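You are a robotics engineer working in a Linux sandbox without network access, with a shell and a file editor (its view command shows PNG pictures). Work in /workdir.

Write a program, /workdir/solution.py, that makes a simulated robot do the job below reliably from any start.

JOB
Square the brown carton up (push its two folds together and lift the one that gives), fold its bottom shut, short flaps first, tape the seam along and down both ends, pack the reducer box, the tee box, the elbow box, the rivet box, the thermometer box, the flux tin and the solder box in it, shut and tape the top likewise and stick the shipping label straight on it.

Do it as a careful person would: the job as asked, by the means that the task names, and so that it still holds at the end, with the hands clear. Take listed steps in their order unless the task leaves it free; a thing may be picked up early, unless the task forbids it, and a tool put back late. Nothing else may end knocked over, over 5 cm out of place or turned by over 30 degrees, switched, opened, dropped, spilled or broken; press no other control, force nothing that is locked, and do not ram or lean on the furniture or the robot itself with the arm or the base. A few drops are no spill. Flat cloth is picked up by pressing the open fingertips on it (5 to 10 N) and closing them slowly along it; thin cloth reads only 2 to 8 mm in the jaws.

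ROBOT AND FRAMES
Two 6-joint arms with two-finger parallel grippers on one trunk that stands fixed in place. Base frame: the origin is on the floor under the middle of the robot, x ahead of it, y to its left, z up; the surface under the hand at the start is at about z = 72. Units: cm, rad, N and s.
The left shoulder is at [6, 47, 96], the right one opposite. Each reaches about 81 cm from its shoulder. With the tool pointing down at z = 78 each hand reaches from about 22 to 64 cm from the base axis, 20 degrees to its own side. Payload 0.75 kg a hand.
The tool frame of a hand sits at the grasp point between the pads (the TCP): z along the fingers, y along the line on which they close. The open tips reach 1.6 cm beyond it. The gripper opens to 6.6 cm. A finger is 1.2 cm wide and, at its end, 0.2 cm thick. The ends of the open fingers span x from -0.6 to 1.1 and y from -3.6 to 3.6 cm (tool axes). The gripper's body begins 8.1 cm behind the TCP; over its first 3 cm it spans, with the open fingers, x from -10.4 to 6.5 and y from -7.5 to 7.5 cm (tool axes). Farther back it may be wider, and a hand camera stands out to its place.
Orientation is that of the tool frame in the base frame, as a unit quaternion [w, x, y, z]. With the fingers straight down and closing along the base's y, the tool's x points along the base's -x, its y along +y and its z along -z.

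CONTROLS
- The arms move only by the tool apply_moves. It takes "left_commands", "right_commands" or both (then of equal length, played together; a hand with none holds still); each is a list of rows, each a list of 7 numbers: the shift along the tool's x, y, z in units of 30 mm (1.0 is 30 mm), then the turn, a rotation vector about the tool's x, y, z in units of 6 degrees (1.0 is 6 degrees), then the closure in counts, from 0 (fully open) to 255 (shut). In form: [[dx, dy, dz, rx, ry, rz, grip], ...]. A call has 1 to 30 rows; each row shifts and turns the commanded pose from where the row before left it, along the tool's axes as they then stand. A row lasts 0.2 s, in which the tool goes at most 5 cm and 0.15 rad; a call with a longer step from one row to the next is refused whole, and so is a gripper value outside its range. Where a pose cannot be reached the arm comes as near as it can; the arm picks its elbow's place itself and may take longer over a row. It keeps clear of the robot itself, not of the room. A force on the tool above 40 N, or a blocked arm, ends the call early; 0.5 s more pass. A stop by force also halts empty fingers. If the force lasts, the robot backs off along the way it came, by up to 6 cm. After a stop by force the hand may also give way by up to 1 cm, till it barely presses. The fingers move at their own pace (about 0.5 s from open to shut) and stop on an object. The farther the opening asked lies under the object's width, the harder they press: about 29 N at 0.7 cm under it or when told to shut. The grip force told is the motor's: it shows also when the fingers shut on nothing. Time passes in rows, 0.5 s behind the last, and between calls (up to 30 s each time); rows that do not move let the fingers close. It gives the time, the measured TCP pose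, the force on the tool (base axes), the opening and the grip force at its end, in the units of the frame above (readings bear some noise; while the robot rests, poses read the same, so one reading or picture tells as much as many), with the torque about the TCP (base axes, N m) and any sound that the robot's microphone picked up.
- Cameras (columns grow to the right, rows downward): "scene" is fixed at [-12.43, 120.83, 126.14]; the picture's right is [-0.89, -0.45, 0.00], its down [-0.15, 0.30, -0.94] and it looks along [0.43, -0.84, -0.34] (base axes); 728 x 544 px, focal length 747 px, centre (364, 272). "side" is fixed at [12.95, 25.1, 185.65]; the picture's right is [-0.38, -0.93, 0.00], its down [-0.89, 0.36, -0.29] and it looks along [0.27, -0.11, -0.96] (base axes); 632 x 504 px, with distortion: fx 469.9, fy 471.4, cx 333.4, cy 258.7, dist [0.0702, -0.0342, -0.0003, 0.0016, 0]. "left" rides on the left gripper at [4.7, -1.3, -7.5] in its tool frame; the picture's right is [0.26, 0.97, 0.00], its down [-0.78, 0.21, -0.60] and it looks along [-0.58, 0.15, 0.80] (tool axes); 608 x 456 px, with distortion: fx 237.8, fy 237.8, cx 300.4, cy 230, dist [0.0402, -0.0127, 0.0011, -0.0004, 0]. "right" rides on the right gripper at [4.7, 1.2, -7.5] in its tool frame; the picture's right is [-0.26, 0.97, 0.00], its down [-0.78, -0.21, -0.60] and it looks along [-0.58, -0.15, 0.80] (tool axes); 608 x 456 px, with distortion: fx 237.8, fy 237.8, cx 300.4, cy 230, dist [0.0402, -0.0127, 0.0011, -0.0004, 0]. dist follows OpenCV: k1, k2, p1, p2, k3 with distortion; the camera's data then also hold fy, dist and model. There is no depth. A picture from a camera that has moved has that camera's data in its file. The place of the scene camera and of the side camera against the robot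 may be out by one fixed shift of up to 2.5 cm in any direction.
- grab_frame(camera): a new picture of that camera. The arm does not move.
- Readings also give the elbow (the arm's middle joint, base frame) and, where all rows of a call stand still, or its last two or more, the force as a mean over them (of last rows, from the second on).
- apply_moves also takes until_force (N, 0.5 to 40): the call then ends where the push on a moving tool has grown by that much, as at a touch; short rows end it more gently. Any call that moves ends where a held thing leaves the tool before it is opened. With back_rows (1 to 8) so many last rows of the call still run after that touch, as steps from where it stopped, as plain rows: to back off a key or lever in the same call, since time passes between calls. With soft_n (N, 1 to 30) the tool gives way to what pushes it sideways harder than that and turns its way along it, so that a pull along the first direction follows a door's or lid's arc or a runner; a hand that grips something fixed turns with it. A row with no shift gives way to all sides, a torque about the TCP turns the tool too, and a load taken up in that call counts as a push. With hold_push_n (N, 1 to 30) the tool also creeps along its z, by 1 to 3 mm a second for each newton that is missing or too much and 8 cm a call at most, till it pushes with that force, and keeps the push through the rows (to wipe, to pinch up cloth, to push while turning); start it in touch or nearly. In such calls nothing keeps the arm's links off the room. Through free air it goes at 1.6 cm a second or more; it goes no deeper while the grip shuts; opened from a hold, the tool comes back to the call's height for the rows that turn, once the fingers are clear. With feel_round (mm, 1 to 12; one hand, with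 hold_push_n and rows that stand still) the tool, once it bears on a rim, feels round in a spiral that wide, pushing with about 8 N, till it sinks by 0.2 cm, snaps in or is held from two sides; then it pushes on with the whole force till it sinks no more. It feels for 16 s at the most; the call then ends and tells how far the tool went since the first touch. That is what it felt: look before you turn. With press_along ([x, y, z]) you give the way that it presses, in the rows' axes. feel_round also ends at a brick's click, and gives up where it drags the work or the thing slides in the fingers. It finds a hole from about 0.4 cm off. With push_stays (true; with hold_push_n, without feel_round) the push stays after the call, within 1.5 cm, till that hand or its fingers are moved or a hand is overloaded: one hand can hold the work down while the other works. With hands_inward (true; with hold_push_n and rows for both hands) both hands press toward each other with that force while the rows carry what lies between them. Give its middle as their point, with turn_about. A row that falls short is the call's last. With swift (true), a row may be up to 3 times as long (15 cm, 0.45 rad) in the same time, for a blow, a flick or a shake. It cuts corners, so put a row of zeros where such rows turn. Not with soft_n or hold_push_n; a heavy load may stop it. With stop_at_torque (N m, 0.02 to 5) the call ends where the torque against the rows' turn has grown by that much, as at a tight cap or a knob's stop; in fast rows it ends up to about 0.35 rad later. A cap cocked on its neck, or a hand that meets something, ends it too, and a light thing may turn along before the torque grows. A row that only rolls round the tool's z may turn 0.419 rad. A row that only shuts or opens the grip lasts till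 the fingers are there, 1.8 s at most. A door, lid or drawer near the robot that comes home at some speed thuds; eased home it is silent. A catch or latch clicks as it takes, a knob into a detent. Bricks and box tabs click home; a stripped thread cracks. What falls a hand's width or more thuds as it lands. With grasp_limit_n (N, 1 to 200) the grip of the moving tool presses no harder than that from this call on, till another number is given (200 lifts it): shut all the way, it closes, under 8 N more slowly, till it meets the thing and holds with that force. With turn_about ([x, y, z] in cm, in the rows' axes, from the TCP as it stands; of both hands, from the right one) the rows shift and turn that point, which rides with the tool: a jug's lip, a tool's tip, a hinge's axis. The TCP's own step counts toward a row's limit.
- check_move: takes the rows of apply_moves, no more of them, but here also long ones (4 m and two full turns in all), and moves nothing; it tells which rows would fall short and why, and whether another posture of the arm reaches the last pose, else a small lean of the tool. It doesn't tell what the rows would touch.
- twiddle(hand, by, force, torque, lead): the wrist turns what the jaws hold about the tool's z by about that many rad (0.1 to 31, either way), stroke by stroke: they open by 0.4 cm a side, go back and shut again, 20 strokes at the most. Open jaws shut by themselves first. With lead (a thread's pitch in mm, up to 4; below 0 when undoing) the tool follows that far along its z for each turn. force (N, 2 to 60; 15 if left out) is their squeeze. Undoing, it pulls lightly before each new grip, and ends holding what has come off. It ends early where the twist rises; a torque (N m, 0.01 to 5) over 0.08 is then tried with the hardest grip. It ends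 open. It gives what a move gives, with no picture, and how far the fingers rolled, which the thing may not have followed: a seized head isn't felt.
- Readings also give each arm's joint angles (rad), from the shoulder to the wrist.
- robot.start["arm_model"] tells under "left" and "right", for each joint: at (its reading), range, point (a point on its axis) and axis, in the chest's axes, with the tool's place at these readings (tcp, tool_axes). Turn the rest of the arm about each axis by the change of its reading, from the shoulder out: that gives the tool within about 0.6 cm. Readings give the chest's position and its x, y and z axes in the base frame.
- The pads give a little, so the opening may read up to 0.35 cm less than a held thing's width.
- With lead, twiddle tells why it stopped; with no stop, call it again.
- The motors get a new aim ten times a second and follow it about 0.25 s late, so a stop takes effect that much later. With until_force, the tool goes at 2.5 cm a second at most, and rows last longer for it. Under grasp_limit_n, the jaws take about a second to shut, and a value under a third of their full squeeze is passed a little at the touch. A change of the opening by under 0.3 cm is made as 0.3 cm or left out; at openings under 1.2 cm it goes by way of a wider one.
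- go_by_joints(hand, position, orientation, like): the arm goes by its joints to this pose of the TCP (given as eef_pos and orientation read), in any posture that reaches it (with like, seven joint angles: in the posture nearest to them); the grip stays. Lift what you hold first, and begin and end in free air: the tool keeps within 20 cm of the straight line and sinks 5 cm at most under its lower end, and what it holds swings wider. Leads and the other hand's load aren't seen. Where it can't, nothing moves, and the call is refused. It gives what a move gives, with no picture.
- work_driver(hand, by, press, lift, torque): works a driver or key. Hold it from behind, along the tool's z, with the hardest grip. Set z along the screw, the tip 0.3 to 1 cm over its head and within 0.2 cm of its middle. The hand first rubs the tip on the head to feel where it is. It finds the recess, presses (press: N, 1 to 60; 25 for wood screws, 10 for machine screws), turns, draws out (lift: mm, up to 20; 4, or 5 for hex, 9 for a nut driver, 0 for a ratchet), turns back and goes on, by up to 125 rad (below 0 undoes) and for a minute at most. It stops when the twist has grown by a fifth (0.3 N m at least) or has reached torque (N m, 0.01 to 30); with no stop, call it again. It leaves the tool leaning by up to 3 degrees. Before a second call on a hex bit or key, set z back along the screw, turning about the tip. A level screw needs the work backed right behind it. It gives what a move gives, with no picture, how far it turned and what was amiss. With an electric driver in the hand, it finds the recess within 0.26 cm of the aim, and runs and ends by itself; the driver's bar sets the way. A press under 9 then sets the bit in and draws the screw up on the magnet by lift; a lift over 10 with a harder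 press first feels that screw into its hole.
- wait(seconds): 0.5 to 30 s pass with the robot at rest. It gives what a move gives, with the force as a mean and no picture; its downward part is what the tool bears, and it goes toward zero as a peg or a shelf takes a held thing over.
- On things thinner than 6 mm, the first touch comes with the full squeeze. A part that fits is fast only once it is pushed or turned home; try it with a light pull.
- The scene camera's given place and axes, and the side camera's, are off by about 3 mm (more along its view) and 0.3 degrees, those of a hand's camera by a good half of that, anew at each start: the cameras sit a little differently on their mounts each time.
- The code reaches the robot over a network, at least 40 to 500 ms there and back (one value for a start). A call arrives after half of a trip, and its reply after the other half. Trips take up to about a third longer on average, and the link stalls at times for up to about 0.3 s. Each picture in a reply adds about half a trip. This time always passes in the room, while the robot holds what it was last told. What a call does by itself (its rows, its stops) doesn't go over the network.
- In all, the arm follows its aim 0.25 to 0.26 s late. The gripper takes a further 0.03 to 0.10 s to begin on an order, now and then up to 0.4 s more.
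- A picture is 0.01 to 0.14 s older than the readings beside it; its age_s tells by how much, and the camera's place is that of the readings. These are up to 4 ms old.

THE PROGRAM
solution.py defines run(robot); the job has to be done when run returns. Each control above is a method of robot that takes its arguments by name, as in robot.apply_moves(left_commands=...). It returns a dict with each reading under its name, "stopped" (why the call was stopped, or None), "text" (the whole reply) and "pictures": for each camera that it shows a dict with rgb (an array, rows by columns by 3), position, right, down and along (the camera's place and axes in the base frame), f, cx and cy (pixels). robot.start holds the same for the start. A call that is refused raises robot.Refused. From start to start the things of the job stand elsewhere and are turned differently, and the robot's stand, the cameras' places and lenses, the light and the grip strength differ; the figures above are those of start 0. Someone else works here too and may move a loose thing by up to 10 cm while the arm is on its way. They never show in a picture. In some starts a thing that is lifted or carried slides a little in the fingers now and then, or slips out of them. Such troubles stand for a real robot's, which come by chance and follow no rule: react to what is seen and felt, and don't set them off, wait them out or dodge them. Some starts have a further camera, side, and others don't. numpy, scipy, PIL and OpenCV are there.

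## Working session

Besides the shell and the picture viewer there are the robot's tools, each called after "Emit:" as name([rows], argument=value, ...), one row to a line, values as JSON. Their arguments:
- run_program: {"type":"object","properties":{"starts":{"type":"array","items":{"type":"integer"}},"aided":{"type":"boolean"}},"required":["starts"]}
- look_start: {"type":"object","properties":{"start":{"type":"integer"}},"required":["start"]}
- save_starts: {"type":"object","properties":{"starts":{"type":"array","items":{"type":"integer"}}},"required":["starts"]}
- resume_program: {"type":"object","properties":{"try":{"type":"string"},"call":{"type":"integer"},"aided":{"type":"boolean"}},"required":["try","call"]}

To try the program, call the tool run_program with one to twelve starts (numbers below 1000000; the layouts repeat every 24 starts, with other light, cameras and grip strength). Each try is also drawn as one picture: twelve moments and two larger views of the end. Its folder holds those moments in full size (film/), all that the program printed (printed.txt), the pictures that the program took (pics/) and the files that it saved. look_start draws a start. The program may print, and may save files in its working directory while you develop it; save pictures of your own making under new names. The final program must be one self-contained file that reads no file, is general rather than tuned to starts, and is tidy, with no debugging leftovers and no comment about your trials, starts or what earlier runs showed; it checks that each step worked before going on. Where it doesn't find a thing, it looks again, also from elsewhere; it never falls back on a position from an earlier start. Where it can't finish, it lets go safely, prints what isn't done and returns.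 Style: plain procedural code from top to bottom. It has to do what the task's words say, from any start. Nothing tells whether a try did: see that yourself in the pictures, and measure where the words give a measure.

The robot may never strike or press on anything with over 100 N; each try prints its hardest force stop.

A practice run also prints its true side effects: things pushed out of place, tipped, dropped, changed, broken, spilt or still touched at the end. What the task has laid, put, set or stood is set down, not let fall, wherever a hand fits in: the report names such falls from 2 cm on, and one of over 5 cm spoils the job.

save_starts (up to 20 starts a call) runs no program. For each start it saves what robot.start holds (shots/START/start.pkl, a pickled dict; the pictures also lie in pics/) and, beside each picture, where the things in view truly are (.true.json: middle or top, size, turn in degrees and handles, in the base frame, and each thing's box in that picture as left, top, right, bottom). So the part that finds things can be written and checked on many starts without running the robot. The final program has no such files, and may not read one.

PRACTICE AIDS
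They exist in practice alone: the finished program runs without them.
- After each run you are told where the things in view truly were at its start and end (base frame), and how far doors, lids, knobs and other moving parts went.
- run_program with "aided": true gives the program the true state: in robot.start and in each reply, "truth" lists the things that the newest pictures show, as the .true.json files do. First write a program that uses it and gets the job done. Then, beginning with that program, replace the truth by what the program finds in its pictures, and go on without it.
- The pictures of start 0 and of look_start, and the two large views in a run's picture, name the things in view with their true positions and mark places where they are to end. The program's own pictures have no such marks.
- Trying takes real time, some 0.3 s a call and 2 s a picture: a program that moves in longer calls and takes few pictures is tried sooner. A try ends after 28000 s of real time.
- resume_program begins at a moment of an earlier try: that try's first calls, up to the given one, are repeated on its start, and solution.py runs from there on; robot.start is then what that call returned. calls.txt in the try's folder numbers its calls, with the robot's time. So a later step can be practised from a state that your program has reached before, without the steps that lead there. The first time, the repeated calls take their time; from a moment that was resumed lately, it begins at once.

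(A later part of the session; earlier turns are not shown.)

View /tmp/m.png

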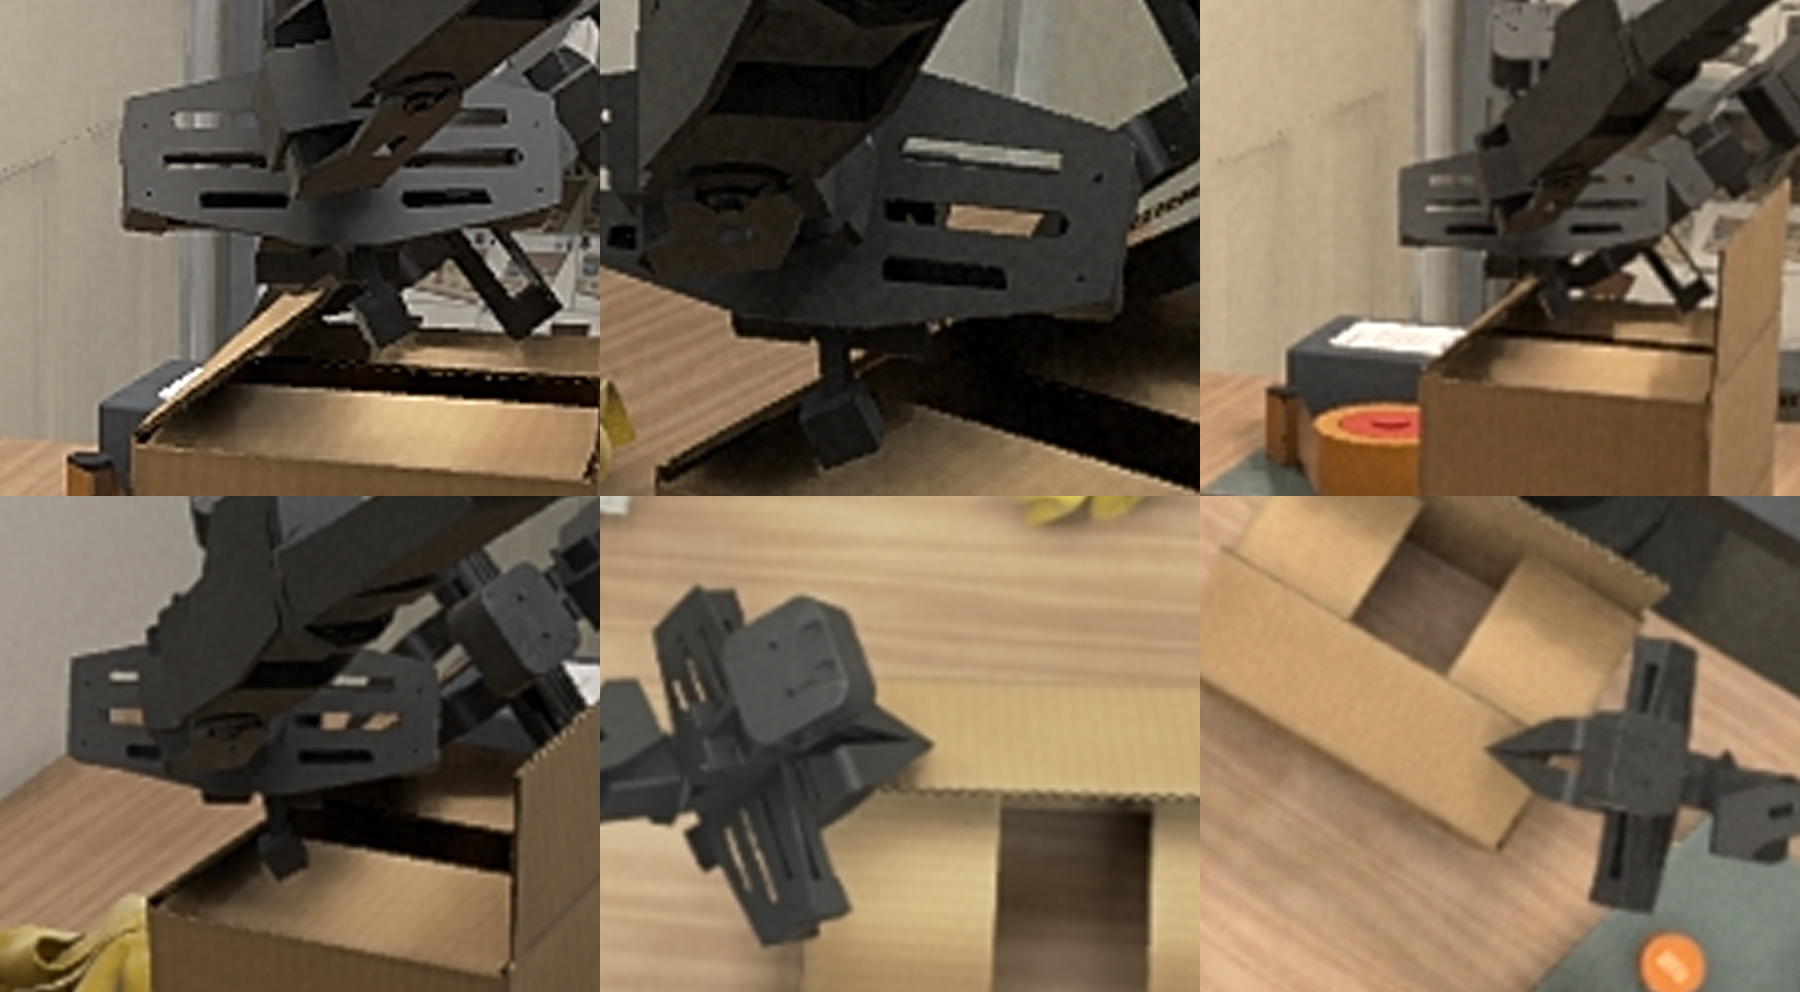

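```bash
cd /workdir; for s in 16 ; do echo == $s; sed -n '/CHECKPOINT 5/,$p' runs/072_start$s/log.txt | grep -v "stand_back\|park" | cut -c1-150 | head -120; done
```

```text
== 16
CHECKPOINT 5 tape the bottom seam call 248 cpu 45
swing 0 0.24
MARGIN right 0.07 [0.5 0.3 1.9 -2.9 -0.8 0.4] [-0 0.2 1.4 -2.9 -1.5 -1.7] [1.6 0.6 1.9 0.9 -0.4 1.1]
[250 454] take_gun:1749 r p[40.4 -25.4 91.5] d[0.1 0.3 -0 ] a1 F[-1 1 2] o0.00
[251 455] take_gun:1749 r p[40.1 -25.8 85.3] d[-0.2 0 -0.2] a1 F[1 0 2] o5.50
found gun [46.6 -22.5 -6 ] 0.78 0.61
gun err [-0.5 0.2 -1 ]
[254 458] take_gun:1757 r p[40.4 -24.6 79.5] d[-0.2 -0.1 -0.1] a1 F[-2 -2 3] o5.50
[255 459] take_gun:1758 r p[40.8 -23.7 75.6] d[0.2 0 -0.1] a0 F[-5 -3 3] o5.50
[256 460] take_gun:1759 r p[40.5 -23.8 75.4] d[-0.1 -0.1 -0.3] a0 F[4 2 -3] o5.50
[257 461] take_gun:1759 r p[40.5 -23.9 75.4] d[-0.1 -0.1 -0.3] a0 F[4 2 -4] o5.50
[258 463] take_gun:1760 r p[40.4 -23.8 75.4] d[-0.2 -0.1 -0.3] a1 F[4 2 0] o2.21
[259 469] take_gun:1763 r p[47.3 -27.3 99.7] d[0.2 -0.1 -0 ] a2 F[0 -0 -9] o2.21
[260 471] take_gun:1764 r p[58.6 -9.2 114 ] d[-0.3 0.4 0.2] a1 F[-7 -4 -5] o2.19
[261 473] run_tape:1848 l p[31.7 5.8 100.3] d[-0.5 0.1 0.2] a0 F[1 -0 2] o6.59
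[262] SEEN run_tape:1849 [39.2 1.8 148.4] [85 85 52 46] 0.42 moved [0 0.2 -1 ] err [-0.2 0.1 -1.6] z 85.6 back b=53 front b=46 left b=89 left wall=88 
[263 475] run_tape:1850 l p[32.2 6.2 99.2] d[-0 0.2 0.1] a1 F[2 -4 1] o6.59
[264 478] run_tape:1851 l p[32.3 5.8 92.4] d[0 -0.2 -0.2] a1 F[-2 0 28] o6.51
[265] SEEN run_tape:1853 [39 1.6 147.4] [90 90 90 90] 0.64 moved [-0.2 -0.2 -1 ] err [-0.4 -0.1 -1.6] z 85.6 back b=90 front b=90 left b=90 left wall=
[266 480] start_tape:1811 r p[58.3 -10 111.4] d[0.4 0.1 -0.8] a1 F[11 5 -6] o2.19
roller (-15.5, 2.5, 100) [-15.6 -0.1 1.8] lead [0.1 0.1 0.6]
[267] GRIP true centre [6.5 -2.2 -0.3] pivot -4 seen centre [6.1 -1.7 -0.2] x [-3.7 0.7 0.2 0.6]
TRUE roller [-15.3 -0.6 1.2] model [-15.4 -0.9 1.5]
sight seam -0.1 off -0.2 model [-15.4 -0.9 1.5] contrast 0.93
[269 482] start_tape:1814 r p[58.4 -9.5 107.9] d[0.1 0 0.3] a0 F[1 1 -1] o2.19
roller (-15.5, -3, 100) [-15.4 -0 -2.1] lead [0.1 0.1 -0.2]
[270 485] start_tape:1816 r p[56.3 -7.6 106 ] d[-0.3 0.9 -0.8] a3 F[12 3 -6] o2.26
roller (-13.5, -3, 100, 7) [-11.7 -0.5 -3.6] lead [0.1 0.6 0.3]
[271 486] press_tape_on:1805 r p[55.9 -7.7 106.5] d[-0.4 1.2 -0.9] a5 F[12 3 -8] o2.30
roller (-13.5, -3, 100, 8.5) [-11 -0.2 -2.9] lead [0.1 0.7 0.3]
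[272 488] press_tape_on:1805 r p[55.6 -7.7 107.6] d[-0.6 1.3 -0.9] a5 F[5 -1 -10] o2.35
roller (-13.5, -1.8, 100, 8.5) [-10.6 -0 -1.8] lead [0.1 0.7 0.3]
[273 489] press_tape_on:1805 r p[55.3 -7.6 107.4] d[-0.9 1.4 0.1] a7 F[5 -2 -1] o2.42
roller (-13.5, -3, 100, 10) [-9.7 -0.3 -1.7] lead [0.1 1 0.3]
[274 491] press_tape_on:1805 r p[55.2 -7.4 107.6] d[-0.9 1.8 -1 ] a6 F[4 -2 -10] o2.42
roller (-13.5, -1.8, 100, 10) [-9.7 -0.2 -1.6] lead [0.1 1.1 0.3]
[275 492] start_tape:1819 r p[55 -7.5 107.9] d[-1 1.8 -1 ] a6 F[3 -0 -9] o2.42
roller (-13.5, -1.5, 100, 7) [-9.7 0.2 -1.4] lead [0.1 0.9 0.2]
[276 493] start_tape:1820 r p[55.2 -7.4 109.3] d[-0.9 1.8 -1 ] a6 F[3 -0 -9] o2.42
roller (-13.5, 0, 100, 7) [-9.8 -0 0 ] lead [0.1 1 0.2]
[277 496] start_tape:1821 r p[53.1 -6.8 112.3] d[0.1 0.4 -0.6] a3 F[9 6 -4] o2.26
roller (-12.6, 1.9, 92, 2) [-11.4 0.6 1.8] lead [0.1 0.5 0.3]
[278] GRIP true centre [6.8 -2.6 -0 ] pivot -8 seen centre [6.5 -2.1 0.2] x [-9.3 -4.7 0.6 0.9]
TRUE roller [-13 -1 0.7] model [-12.7 -1.2 1 ]
[279 498] start_tape:1827 r p[51.1 -5.8 113.4] d[0.3 0.1 -0.9] a1 F[2 -0 -8] o2.18
roller (-11.8, 2.5, 87) [-11.7 0.5 1.9] lead [0 0.1 0.8]
sight seam -0.1 off -0.1 model [-11.7 0.5 1.9] contrast 0.92
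[281 500] run_tape:1856 r p[49.8 -5.5 113.3] d[0.1 -0 -0.5] a1 F[6 3 6] o2.18 heard: rip
roller (-11.3, 1.35, 85, 1, -13) [-11.4 0.3 1.7] lead [0 -0.2 0.8]
[282 502] run_tape:1858 r p[46.1 -2.7 113.2] d[-0 0.3 -0.6] a2 F[6 3 6] o2.18 heard: rip
roller (-7, 1.35, 85, 2, -13) [-6.1 -0.1 1.6] lead [-0.6 -0 0.8]
[283 504] run_tape:1858 r p[43.1 -1 113.3] d[-0.1 0.3 -0.5] a2 F[6 4 6] o2.18 heard: rip
roller (-3, 1.35, 85, 2, -13) [-2.8 -0 1.7] lead [-0.8 -0 0.8]
[284 508] run_tape:1860 l p[37.5 16.3 96.7] d[0.5 -0 -0.3] a1 F[4 -4 -2] o6.59
[285 510] run_tape:1862 r p[37.9 2.2 113.1] d[-0.4 0.4 -0.6] a3 F[5 4 6] o2.18 heard: rip, rip
roller (3, 1.35, 85, 2, -13) [3.8 0.2 1.6] lead [-1.4 -0.2 0.8]
[286 512] run_tape:1862 r p[33.3 5.6 113.2] d[-0.2 0.4 -0.5] a3 F[-0 -5 6] o2.18 heard: rip
roller (9.5, 1.35, 85, 2, -13) [9.5 -0.1 1.7] lead [-1.4 -0.1 0.8]
[287 514] run_tape:1863 l p[44.9 6.1 95.4] d[0.1 -0.1 -0.3] a1 F[-5 5 -0] o2.99
[288 517] run_tape:1864 l p[45 6.1 92.5] d[0.3 -0 0.6] a1 F[-1 1 29] o3.04
[289 521] finish_tape:1834 r p[25.8 10 113.2] d[0 0 0.2] a4 F[2 -5 9] o2.18 heard: rip
roller (11.3, 1.35, 65, 2, -12) [11.3 -0 2 ] lead [-1.4 -0.1 0.8]
[290 528] finish_tape:1836 r p[15.4 16.7 106.4] d[0.2 -0 -0.4] a4 F[1 -8 -3] o2.19
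[291 530] finish_tape:1836 r p[14.6 17.2 104.8] d[0.2 -0 -0.2] a3 F[0 -8 -3] o2.19
roller (13.8, -0.8, 34, 0, -2) [14.5 0 -1 ] lead [0 -0.2 0.8]
[292 531] finish_tape:1837 r p[15 17.6 103 ] d[1.1 -0.1 -0.2] a1 F[-1 -8 -2] o2.29
roller (13.5, -1.5, 30, -6, -1) [12.7 -0.5 -1.1] lead [0 0.2 0.5]
[293 533] press_tape_on:1805 r p[15.4 17.2 102.4] d[1.7 -0.2 -0 ] a2 F[-3 -1 -1] o2.42
roller (13.5, -2, 30, -8) [11.5 -0.4 -1 ] lead [0 0.5 0.5]
[294 534] press_tape_on:1805 r p[15.5 17 102.4] d[2.1 -0.1 -1.2] a2 F[-3 8 -8] o2.42
roller (13.5, -0.8, 30, -8) [11.4 0 -1 ] lead [0 0.5 0.5]
[295 536] press_tape_on:1805 r p[15.9 16.9 102.6] d[2.4 -0.2 0.2] a3 F[-4 4 -1] o2.50
roller (13.5, -2, 30, -10) [10.8 -0.3 -0.5] lead [0 0.8 0.5]
[296 537] press_tape_on:1805 r p[16.1 16.7 102.8] d[2.7 -0.1 -0.8] a3 F[-4 12 -8] o2.50
roller (13.5, -0.8, 30, -10) [10.7 -0 -0.5] lead [0 0.8 0.5]
[297 539] press_tape_on:1805 r p[16.3 16.5 102.6] d[3 -0.4 0.2] a4 F[-4 4 0] o2.59
roller (13.5, -2, 30, -12) [10.1 -0.1 -0.4] lead [0 0.9 0.5]
[298 540] press_tape_on:1805 r p[16.6 16.5 102.7] d[3.3 -0.3 -0.9] a3 F[-4 4 -10] o2.59
roller (13.5, -0.8, 30, -12) [10 0.1 -0.4] lead [0 0.8 0.5]
[299 542] press_tape_on:1805 r p[16.9 16.5 102.5] d[3.5 -0.4 0.1] a5 F[-5 2 1] o2.69 heard: snap
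roller (13.5, -2, 30, -14) [9.4 -0.2 -0.2] lead [0 1 0.5]
[300 544] press_tape_on:1805 r p[17 16.4 102.5] d[3.8 -0.3 -1.1] a4 F[-5 6 -9] o2.69
roller (13.5, -0.8, 30, -14) [9.4 0.1 -0.3] lead [0 1 0.5]
[301 545] finish_tape:1842 r p[17.2 15.7 102.2] d[2.7 -0.3 -0.9] a5 F[-1 11 -9] o2.70
roller (13.5, -3, 36, -6) [9.9 0.4 -2.1] lead [0 0.6 0.5]
[302 547] finish_tape:1842 r p[18.9 14.9 104.1] d[2.4 -0.1 -0.8] a5 F[-0 11 -6] o2.70
roller (13.5, -3, 44, -6) [9.9 -0.2 -2.1] lead [0 0.8 0.5]
[303 549] finish_tape:1842 r p[20.6 13.3 105.9] d[2 -0.2 -0.6] a6 F[-1 10 -7] o2.70
roller (13.5, -3, 52, -6) [9.8 0.1 -2 ] lead [0 0.8 0.5]
[304 553] finish_tape:1843 r p[26.9 8.4 121.5] d[-0.2 0.3 -0.6] a1 F[1 2 -8] o2.26
roller (15, 10, 85) [15.2 0.8 9.8] lead [0 0.2 0.5]
[305 556] run_tape:1866 l p[45.3 28.4 104.4] d[0.6 0.3 -0.3] a1 F[6 -2 0] o2.99
LIMIT put_gun_back:1772 right joint 6 -1.48
SINGULAR put_gun_back:1772 right 0.08
[306 560] put_gun_back:1772 r p[62.9 -20.9 113.7] d[0.1 -0.7 0.2] a2 F[-11 -4 -8] o2.18
[307] GRIP true centre [7.9 -2.1 1.6] pivot -16 seen centre [7.9 -1.8 0.8] x [-19.3 0 1.5 1.3]
TRUE roller [-25.4 10.3 1.8] model [-25 10.7 2.5]
LIMIT put_gun_back:1774 right joint 6 -3.50
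CLEAR put_gun_back:1774 right label feeder -1.5
[308 565] put_gun_back:1774 r p[31.8 -46 81.5] d[0.5 -0.4 0.3] a2 F[1 -0 -2] o2.18
LIMIT put_gun_back:1775 right joint 6 -3.61
CLEAR put_gun_back:1775 right label feeder -4.2
[309 572] put_gun_back:1775 r p[30.4 -45.9 79.2] d[-0.5 -0.7 0.2] a2 F[-15 -2 -0] o2.18
[310 576] put_gun_back:1775 r p[39.3 -24.7 76.6] d[0.5 -0.3 0.3] a1 F[-6 -4 2] o2.18
LIMIT put_gun_back:1776 right joint 6 -0.00
[311 577] put_gun_back:1776 r p[39.3 -24.4 76.5] d[0.5 0 0.2] a1 F[-4 -2 2] o4.46
LIMIT put_gun_back:1778 right joint 4 -0.01
[312 578] put_gun_back:1778 r p[36.3 -26.3 87.9] d[0.1 0.1 0.1] a1 F[5 4 -2] o4.46
[313 582] seam_is_taped:1871 r p[53.6 -16 92.5] d[-0.1 0.2 -0.1] a0 F[-12 -7 -2] o4.46
[314 583] seam_is_taped:1871 r p[53.7 -16.1 92.5] d[-0.1 0.1 -0.1] a0 F[10 5 1] o6.58
[315 586] seam_is_taped:1872 l p[24.6 19.4 94.7] d[0.4 0.1 0.1] a0 F[4 -4 1] o6.59
[316] SEEN seam_is_taped:1873 [39 1.6 148.8] [88 88 52 44] 0.61 moved [0 0 1.4] err [-0.3 -0.1 -0.2] z 85.6 front b=90 left b=90 left wall=88 right b=
TAPE [55 67 65 66 -0 -0 66 59 52 53 0 0]
TROUBLE tape the bottom seam the tape does not lie all along the seam and down both ends
[320] truth (array([39.3, 1.6, 85.6]), 149.0) left b=90 left wall=88 right b=90
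[327 603] seam_is_taped:1871 r p[54.1 -16.4 92.6] d[-0.1 -0.5 -0 ] a0 F[-11 -5 -2] o6.58
[328 606] seam_is_taped:1872 l p[24.3 19.4 94.5] d[0.5 0.4 -0.1] a0 F[-1 -1 3] o6.59
[329] SEEN seam_is_taped:1873 [39 1.6 148.8] [88 88 52 44] 0.61 moved [0 0 0] err [-0.3 -0.1 -0.2] z 85.6 left b=90 left wall=88 right b=90
TAPE [55 66 67 65 -0 0 68 63 52 51 -0 -0]
found gun [48 -17 34] 0.69 0.31
```

```bash
cd /workdir && ls dev/src && wc -l dev/src/* && cat dev/src/80_tape.py
```

```text
10_geometry.py
20_arm.py
30_motion.py
40_vision.py
50_survey.py
55_things.py
60_table.py
70_carton.py
80_tape.py
85_pack.py
90_label.py
95_run.py
   123 dev/src/10_geometry.py
    82 dev/src/20_arm.py
   282 dev/src/30_motion.py
   206 dev/src/40_vision.py
   193 dev/src/50_survey.py
   162 dev/src/55_things.py
   149 dev/src/60_table.py
   442 dev/src/70_carton.py
   247 dev/src/80_tape.py
   144 dev/src/85_pack.py
    89 dev/src/90_label.py
    72 dev/src/95_run.py
  2191 total

# ---------------------------------------------------------------- taping

Grip = namedtuple("Grip", "p R")  # the place and axes of the tape gun in the tool's axes
GRIP_AT, GRIP_AXES = vec(-5.8, -1.8, -0.4), np.diag([1.0, -1, -1])
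PLAIN_GRIP = Grip(-GRIP_AXES @ GRIP_AT, GRIP_AXES)
GUN_LOAD = [np.sort([GRIP_AXES @ (corner - GRIP_AT) for corner in part], 0) for part in GUN_PARTS]
HANDLE_HULL = (grid([-14.95, -2.15], [-2.45, -1.15], [-1.4, 1.4])[:, None]
               + [0.45 * unit(v) for v in grid(*[(-1, 0, 1)] * 3) if v.any()]).reshape(-1, 3)


def holding_gun(origin, axes, weight=4, force=NO_FORCE):
    """The right hand's aim that brings the gun to a pose, with a force at its roller."""
    R = axes @ S.grip.R.T
    p = origin - R @ S.grip.p
    torque = np.cross(origin + axes @ ROLLER - p, force)
    torque += 0.6 * R[:, 2] * (torque @ R[:, 2]) + np.cross(origin + axes[:, 0] - p, weight * Z)
    return Aim(p, R, 0, np.r_[force + weight * Z, torque / 100])


def rolled_over(pose, swing, share, up=0):
    """The gun on its way from its side onto its roller, which stays on the board so that the gun can't droop."""
    late = max(0, share - 0.12) / 0.88
    axes = turn(Z, pose[2] + swing * late) @ turn(Y, 40 * late) @ turn(X, 90 * share)
    corner = axes @ (ROLLER - 2.9 * Z)
    origin = placed(ROLLER + 3 * min(1, late / 0.35) * Y, pose) - corner + (BOARD + 1.15 * norm(axes[2, :2]) + up) * Z
    aim = holding_gun(origin, axes, 4 if up else 2.5)
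    return aim._replace(push=aim.push * (1, 1, 1, 0, 0, 0))


def at_roller(x, z, pitch, forward=0, upward=0, y=0):
    """The gun's roller at a place along the seam, with its handle raised by the pitch."""
    along = -X * cos(pitch) - Z * sin(pitch)
    axes = np.column_stack([along, np.cross(Y, along), Y])
    return on_carton(holding_gun(vec(x, y, z) - axes @ ROLLER, axes, force=vec(forward, 0, upward)))


def roller_place():
    hand = measured("right")
    return in_carton(hand.p + hand.R @ (S.grip.p + S.grip.R @ ROLLER))


def see_grip():
    """Finds from the outline of its red handle how the gun sits in the fingers."""
    view, hand = look("right"), measured("right")
    red = np.clip((-0.04 - view.green) / 0.1, 0, 1) * (view.light > 3) - 0.5

    def grip(x):
        R = turn(Y, x[0]) @ turn(Z, x[1]) @ GRIP_AXES
        return Grip(vec(x[2], 0, x[3]) - R @ GRIP_AT, R)

    def handle(x):
        return silhouette(view, hand.p + (grip(x).p + HANDLE_HULL @ grip(x).R.T) @ hand.R.T)

    x = climb(lambda x: (handle(x) * red).sum() - 20 * norm(x / vec(20, 2, 1, 1)) ** 2, np.zeros(4), vec(-6, 2, 0.6, 0.6))
    check(np.average(red, weights=handle(x)) > 0.25, "the tape gun is not in the hand")
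    S.grip = grip(x * vec(0.6, 0.7, 1.4, 0))  # the outline overstates the turns and understates the slide
    compare_grip(x)  #D


def across_seam(view, image, places, reach):
    """The image along lines across the seam, in steps of 1 mm; each place is an x and a z in the carton's axes."""
    top = on_carton(Aim(0 * Z, np.eye(3)))
    points = np.array([vec(x, 0, z) + np.outer(span(reach, 0.1), Y) for x, z in places])
    return np.nan_to_num(sample(image, project(view, top.p + points @ top.R.T)))


def see_roller_on_seam():
    """Sights along the seam with the left hand's camera, and corrects the roller's place across it."""
    view, roller = look("left"), roller_place()
    light = np.median(across_seam(view, view.light, [(x, CARD) for x in np.arange(-6, 0, 0.4)], 2.4), 0)
    seam = span(2, 0.1)[np.argmax(np.minimum(light[:-8], light[8:]) - light[4:-4])]
    warmth = np.percentile(across_seam(view, view.warmth, [(roller[0] + 1, roller[2] + dz) for dz in span(1, 0.2)], 9), 65, 0)
    contrast = np.convolve(warmth, np.r_[[-0.1] * 5, [0] * 3, [1 / 45] * 45, [0] * 3, [-0.1] * 5], "valid")
    off = span(6, 0.1)[contrast.argmax()] - seam
    note("   sight seam", round(seam, 1), "off", round(off, 1), "model", roller, "contrast", round(contrast.max(), 2))  #D
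    check(contrast.max() > 0.3, "the tape gun's roller is not over the seam")
    S.grip = S.grip._replace(p=S.grip.p + (off - roller[1]) * S.grip.R[:, 2])
    return off


def take_gun():
    """Takes the tape gun by its handle and stands it up."""
    def way(pose, swing):
        grasp = rolled_over(pose, swing, 0)
        grasp = Aim(grasp.p, turn(heading(pose[2]), 11) @ grasp.R, 5.5)
        return ([backed(grasp, 10), backed(grasp, 4), grasp] + [rolled_over(pose, swing, share) for share in np.linspace(0.15, 0.85, 7)]
                + [rolled_over(pose, swing, 1, up) for up in (3, 10)] + [at_roller(-21, 3, 85)])

    def merit(pose, swing):
        aims = way(pose, swing) + [at_roller(-13.5, -3, 100), at_roller(11, 1.3, 85), at_roller(13.5, -3, 30)]
        blocks = blocks_of(["label feeder"]) + carton_blocks(S.carton, S.flaps)
        free = room(hand_points("right", 2.2, GUN_LOAD), aims[3:-4], blocks).min()
        return min(ease("right", aims), 0.15) + 0.1 * min(free, 2) - 0.001 * abs(swing + 30)

    S.grip = PLAIN_GRIP
    if S.failures:
        seen = find_gun(overview(), (S.things["tape board"] + S.carton) / 2, 40)
        check(seen is not None, "the tape gun is not to be seen")
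        S.things["tape gun"] = seen
    for _ in range(3):
        pose = S.things["tape gun"]
        swing = max(range(-50, 11, 10), key=lambda swing: merit(pose, swing))
        note("   swing", swing, round(merit(pose, swing), 2))  #D
        travel("right", *way(pose, swing), at_roller(-13.5, -3, 100), at_roller(11, 1.3, 85), at_roller(13.5, -3, 30))
        seen = find_gun(overview() + [look("right")], pose, 14)
        check(seen is not None, "the tape gun is not to be seen")
        S.things["tape gun"] = seen
        compare_gun(seen)  #D
        if norm((seen - pose) * vec(1, 1, 0.2)) < 1.5:
            break
    aims = way(seen, swing)
    move(free=True, right=aims[1])
    move(step=1.5, right=aims[2])
    settle("right")
    set_fingers("right", 0)
    check(1.7 < opening_of("right") < 2.6, "the fingers have missed the tape gun's handle")
    S.arm["right"].load, S.arm["right"].put_back = GUN_LOAD, partial(put_gun_back, S.things.pop("tape gun"), swing)
    move(step=2, spin=0.1, right=aims[3:-1])
    move(step=3, spin=0.1, right=aims[-1])


def put_gun_back(pose, swing):
    x, _, z = roller_place()
    if z < 8:
        aside = shifted(aimed("right"), 2.5 * np.sign(x) * (z < 0) * heading(S.carton[2]))
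        move(step=1.5, right=[aside, shifted(aside, (9 - z) * Z)])
    move(step=3, spin=0.1, right=[at_roller(x, 10, 85), at_roller(-21, 10, 85)])
    see_grip()
    move(step=3, spin=0.1, right=[rolled_over(pose, swing, 1, 12), rolled_over(pose, swing, 0.85, 3)])
    move(step=2, spin=0.1, right=[rolled_over(pose, swing, share) for share in np.linspace(0.85, 0.13, 7)])
    move(rest=3, right=Aim(*aimed("right")[:2], 4.5))
    S.arm["right"].load, S.arm["right"].put_back, S.things["tape gun"] = [], None, pose
    move(right=backed(aimed("right"), 12))


def on_both_flaps(height, force=0):
    return on_carton(tips_at(vec(7.5, 0, height), leaning(180, 25), OPEN, -force * Z))


def beside_seam(height, force=0):
    return on_carton(corner_at(vec(-3, -5.8, height), leaning(120, 30), 3, -force * Z))


def roll(loose, *way, step=0.5, rest=0):
    """Takes the roller along a way; `loose` marks the axes in which nothing holds it, so that its error is corrected."""
    dx, dy, dz = S.lead
    move(step=step, rest=rest, right=[at_roller(x + dx, z + dz, *more, y=dy) for x, z, *more in way])
    place = roller_place()
    S.lead = S.lead + 0.8 * np.clip(vec(way[-1][0], 0, way[-1][1]) - place, -1.5, 1.5) * loose
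    note("   roller", way[-1], place, "lead", S.lead); true_roller()  #D
    return place


def press_tape_on(x, z, pitch, forces):
    """Presses the roller on an end wall, harder and harder, till the tape is heard to take."""
    S.heard.clear()
    for force in forces:
        for height in (z, z + 1.2):
            if "rip" not in S.heard:
                roll(Y, (x, height, pitch, force), rest=1)


def start_tape():
    """Starts the tape on the far end wall and brings it up over the edge."""
    S.lead = np.zeros(3)
    roll(X + Y + Z, (-15.5, 2.5, 100), step=2)
    see_grip()
    see_roller_on_seam()
    roll(Y + Z, (-15.5, 2.5, 100), (-15.5, -3, 100), step=1.5)
    S.heard.clear()
    roll(Y + Z, (-13.5, -3, 100), (-13.5, -3, 100, 7), rest=2)
    if "rip" not in S.heard:
        press_tape_on(-13.5, -3, 100, (8.5, 10))
    roll(Y + Z, (-13.5, -1.5, 100, 7))
    roll(Y + Z, (-13.5, 0, 100, 7))
    place = roll(Y + Z, (-13.3, 1, 97, 5), (-12.6, 1.9, 92, 2))
    for _ in range(3):
        if place[2] < 1.5:
            place = roll(Y + Z, (-12.6, 1.9, 92, 2))
    see_grip()
    for _ in range(4):
        place = roll(X + Y + Z, (-11.8, 2.5, 87))
        if abs(see_roller_on_seam()) < 0.6 and abs(place[0] + 11.8) < 0.6:
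            break


def finish_tape():
    """Takes the tape down the near end wall and cuts it."""
    roll(Y, (11.3, 1.35, 65, 2, -12))
    S.lead[0] = 0
    roll(Y, (13, 1.2, 48, 2, -6), (14, 0.3, 40, 0, -3), (13.8, -0.8, 34, 0, -2))
    roll(Y + Z, (13.5, -1.5, 30, -6, -1))
    press_tape_on(13.5, -2, 30, (-8, -10, -12, -14))
    S.heard.clear()
    for pitch in (36, 44, 52):
        if "snap" not in S.heard:
            roll(Y, (13.5, -3, pitch, -6))
    roll(Y, (16, -3, 60), (16, 5, 85), (15, 10, 85), step=1.5)


def run_tape():
    """Holds the long flaps shut with the left hand and runs the gun along the seam."""
    travel("left", on_both_flaps(8), on_both_flaps(0), beside_seam(3))
    confirm_carton()
    move(free=True, left=on_both_flaps(7))
    move(step=1, left=[on_both_flaps(5.3), on_both_flaps(3, 8), on_both_flaps(0.7, 16), on_both_flaps(0.6, 20)])
    check(tips_of("left")[2] < 1.5, "the long flaps do not close")
    see_carton(90, 90, 90, 90)
    start_tape()
    S.heard.clear()
    roll(Y, (-11.3, 1.35, 85, 1, -13))
    for x in (-7, -3):
        roll(X + Y, (x, 1.35, 85, 2, -13), step=0.7)
    check("rip" in S.heard and "snap" not in S.heard, "the tape does not run off the roll")
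    move(step=1.5, left=[on_both_flaps(0.6), on_both_flaps(5), on_carton(tips_at(vec(9, -11, 5), leaning(150, 25)))])
    for x in (3, 9.5):
        roll(X + Y, (x, 1.35, 85, 2, -13), step=1)
    move(step=2.5, free=True, left=beside_seam(4))
    move(step=1, left=[beside_seam(0.2), beside_seam(0.2, 15)])
    finish_tape()
    move(left=[beside_seam(0.2), beside_seam(5), shifted(beside_seam(5), vec(0, 22, 8))])


def seam_is_taped():
    """Whether each hand's camera sees tape on its half of the seam and down its end wall."""
    travel("right", on_carton(Aim(vec(-22, 7, 2), leaning(-35, 20), OPEN)))
    travel("left", on_carton(Aim(vec(22, -7, 4), leaning(145, 20), OPEN)))
    see_carton(88, 88, (42, 90), (42, 90))
    contrasts = []
    for hand in HANDS:
        places = [(x, CARD) for x in (0, 3.5, 7, 10.5)] + [(HALF_LENGTH + CARD, z) for z in (-1.5, -2.5)]
        view = look(hand)
        warmth = across_seam(view, view.warmth, np.multiply(places, (-MIRROR[hand], 1)), 6.5)
        contrasts += list(np.median(warmth[:, 52:79], 1) - np.percentile(np.c_[warmth[:, :22], warmth[:, -22:]], 75, 1))
    note("   TAPE", np.round(100 * np.array(contrasts)))  #D
    if min(contrasts) > 0.2:
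        S.flaps = [90] * 4
    return min(contrasts) > 0.2


def tape_seam():
    if not (S.failures and seam_is_taped()):
        take_gun()
        run_tape()
        S.arm["right"].put_back()
        check(seam_is_taped(), "the tape does not lie all along the seam and down both ends")
```

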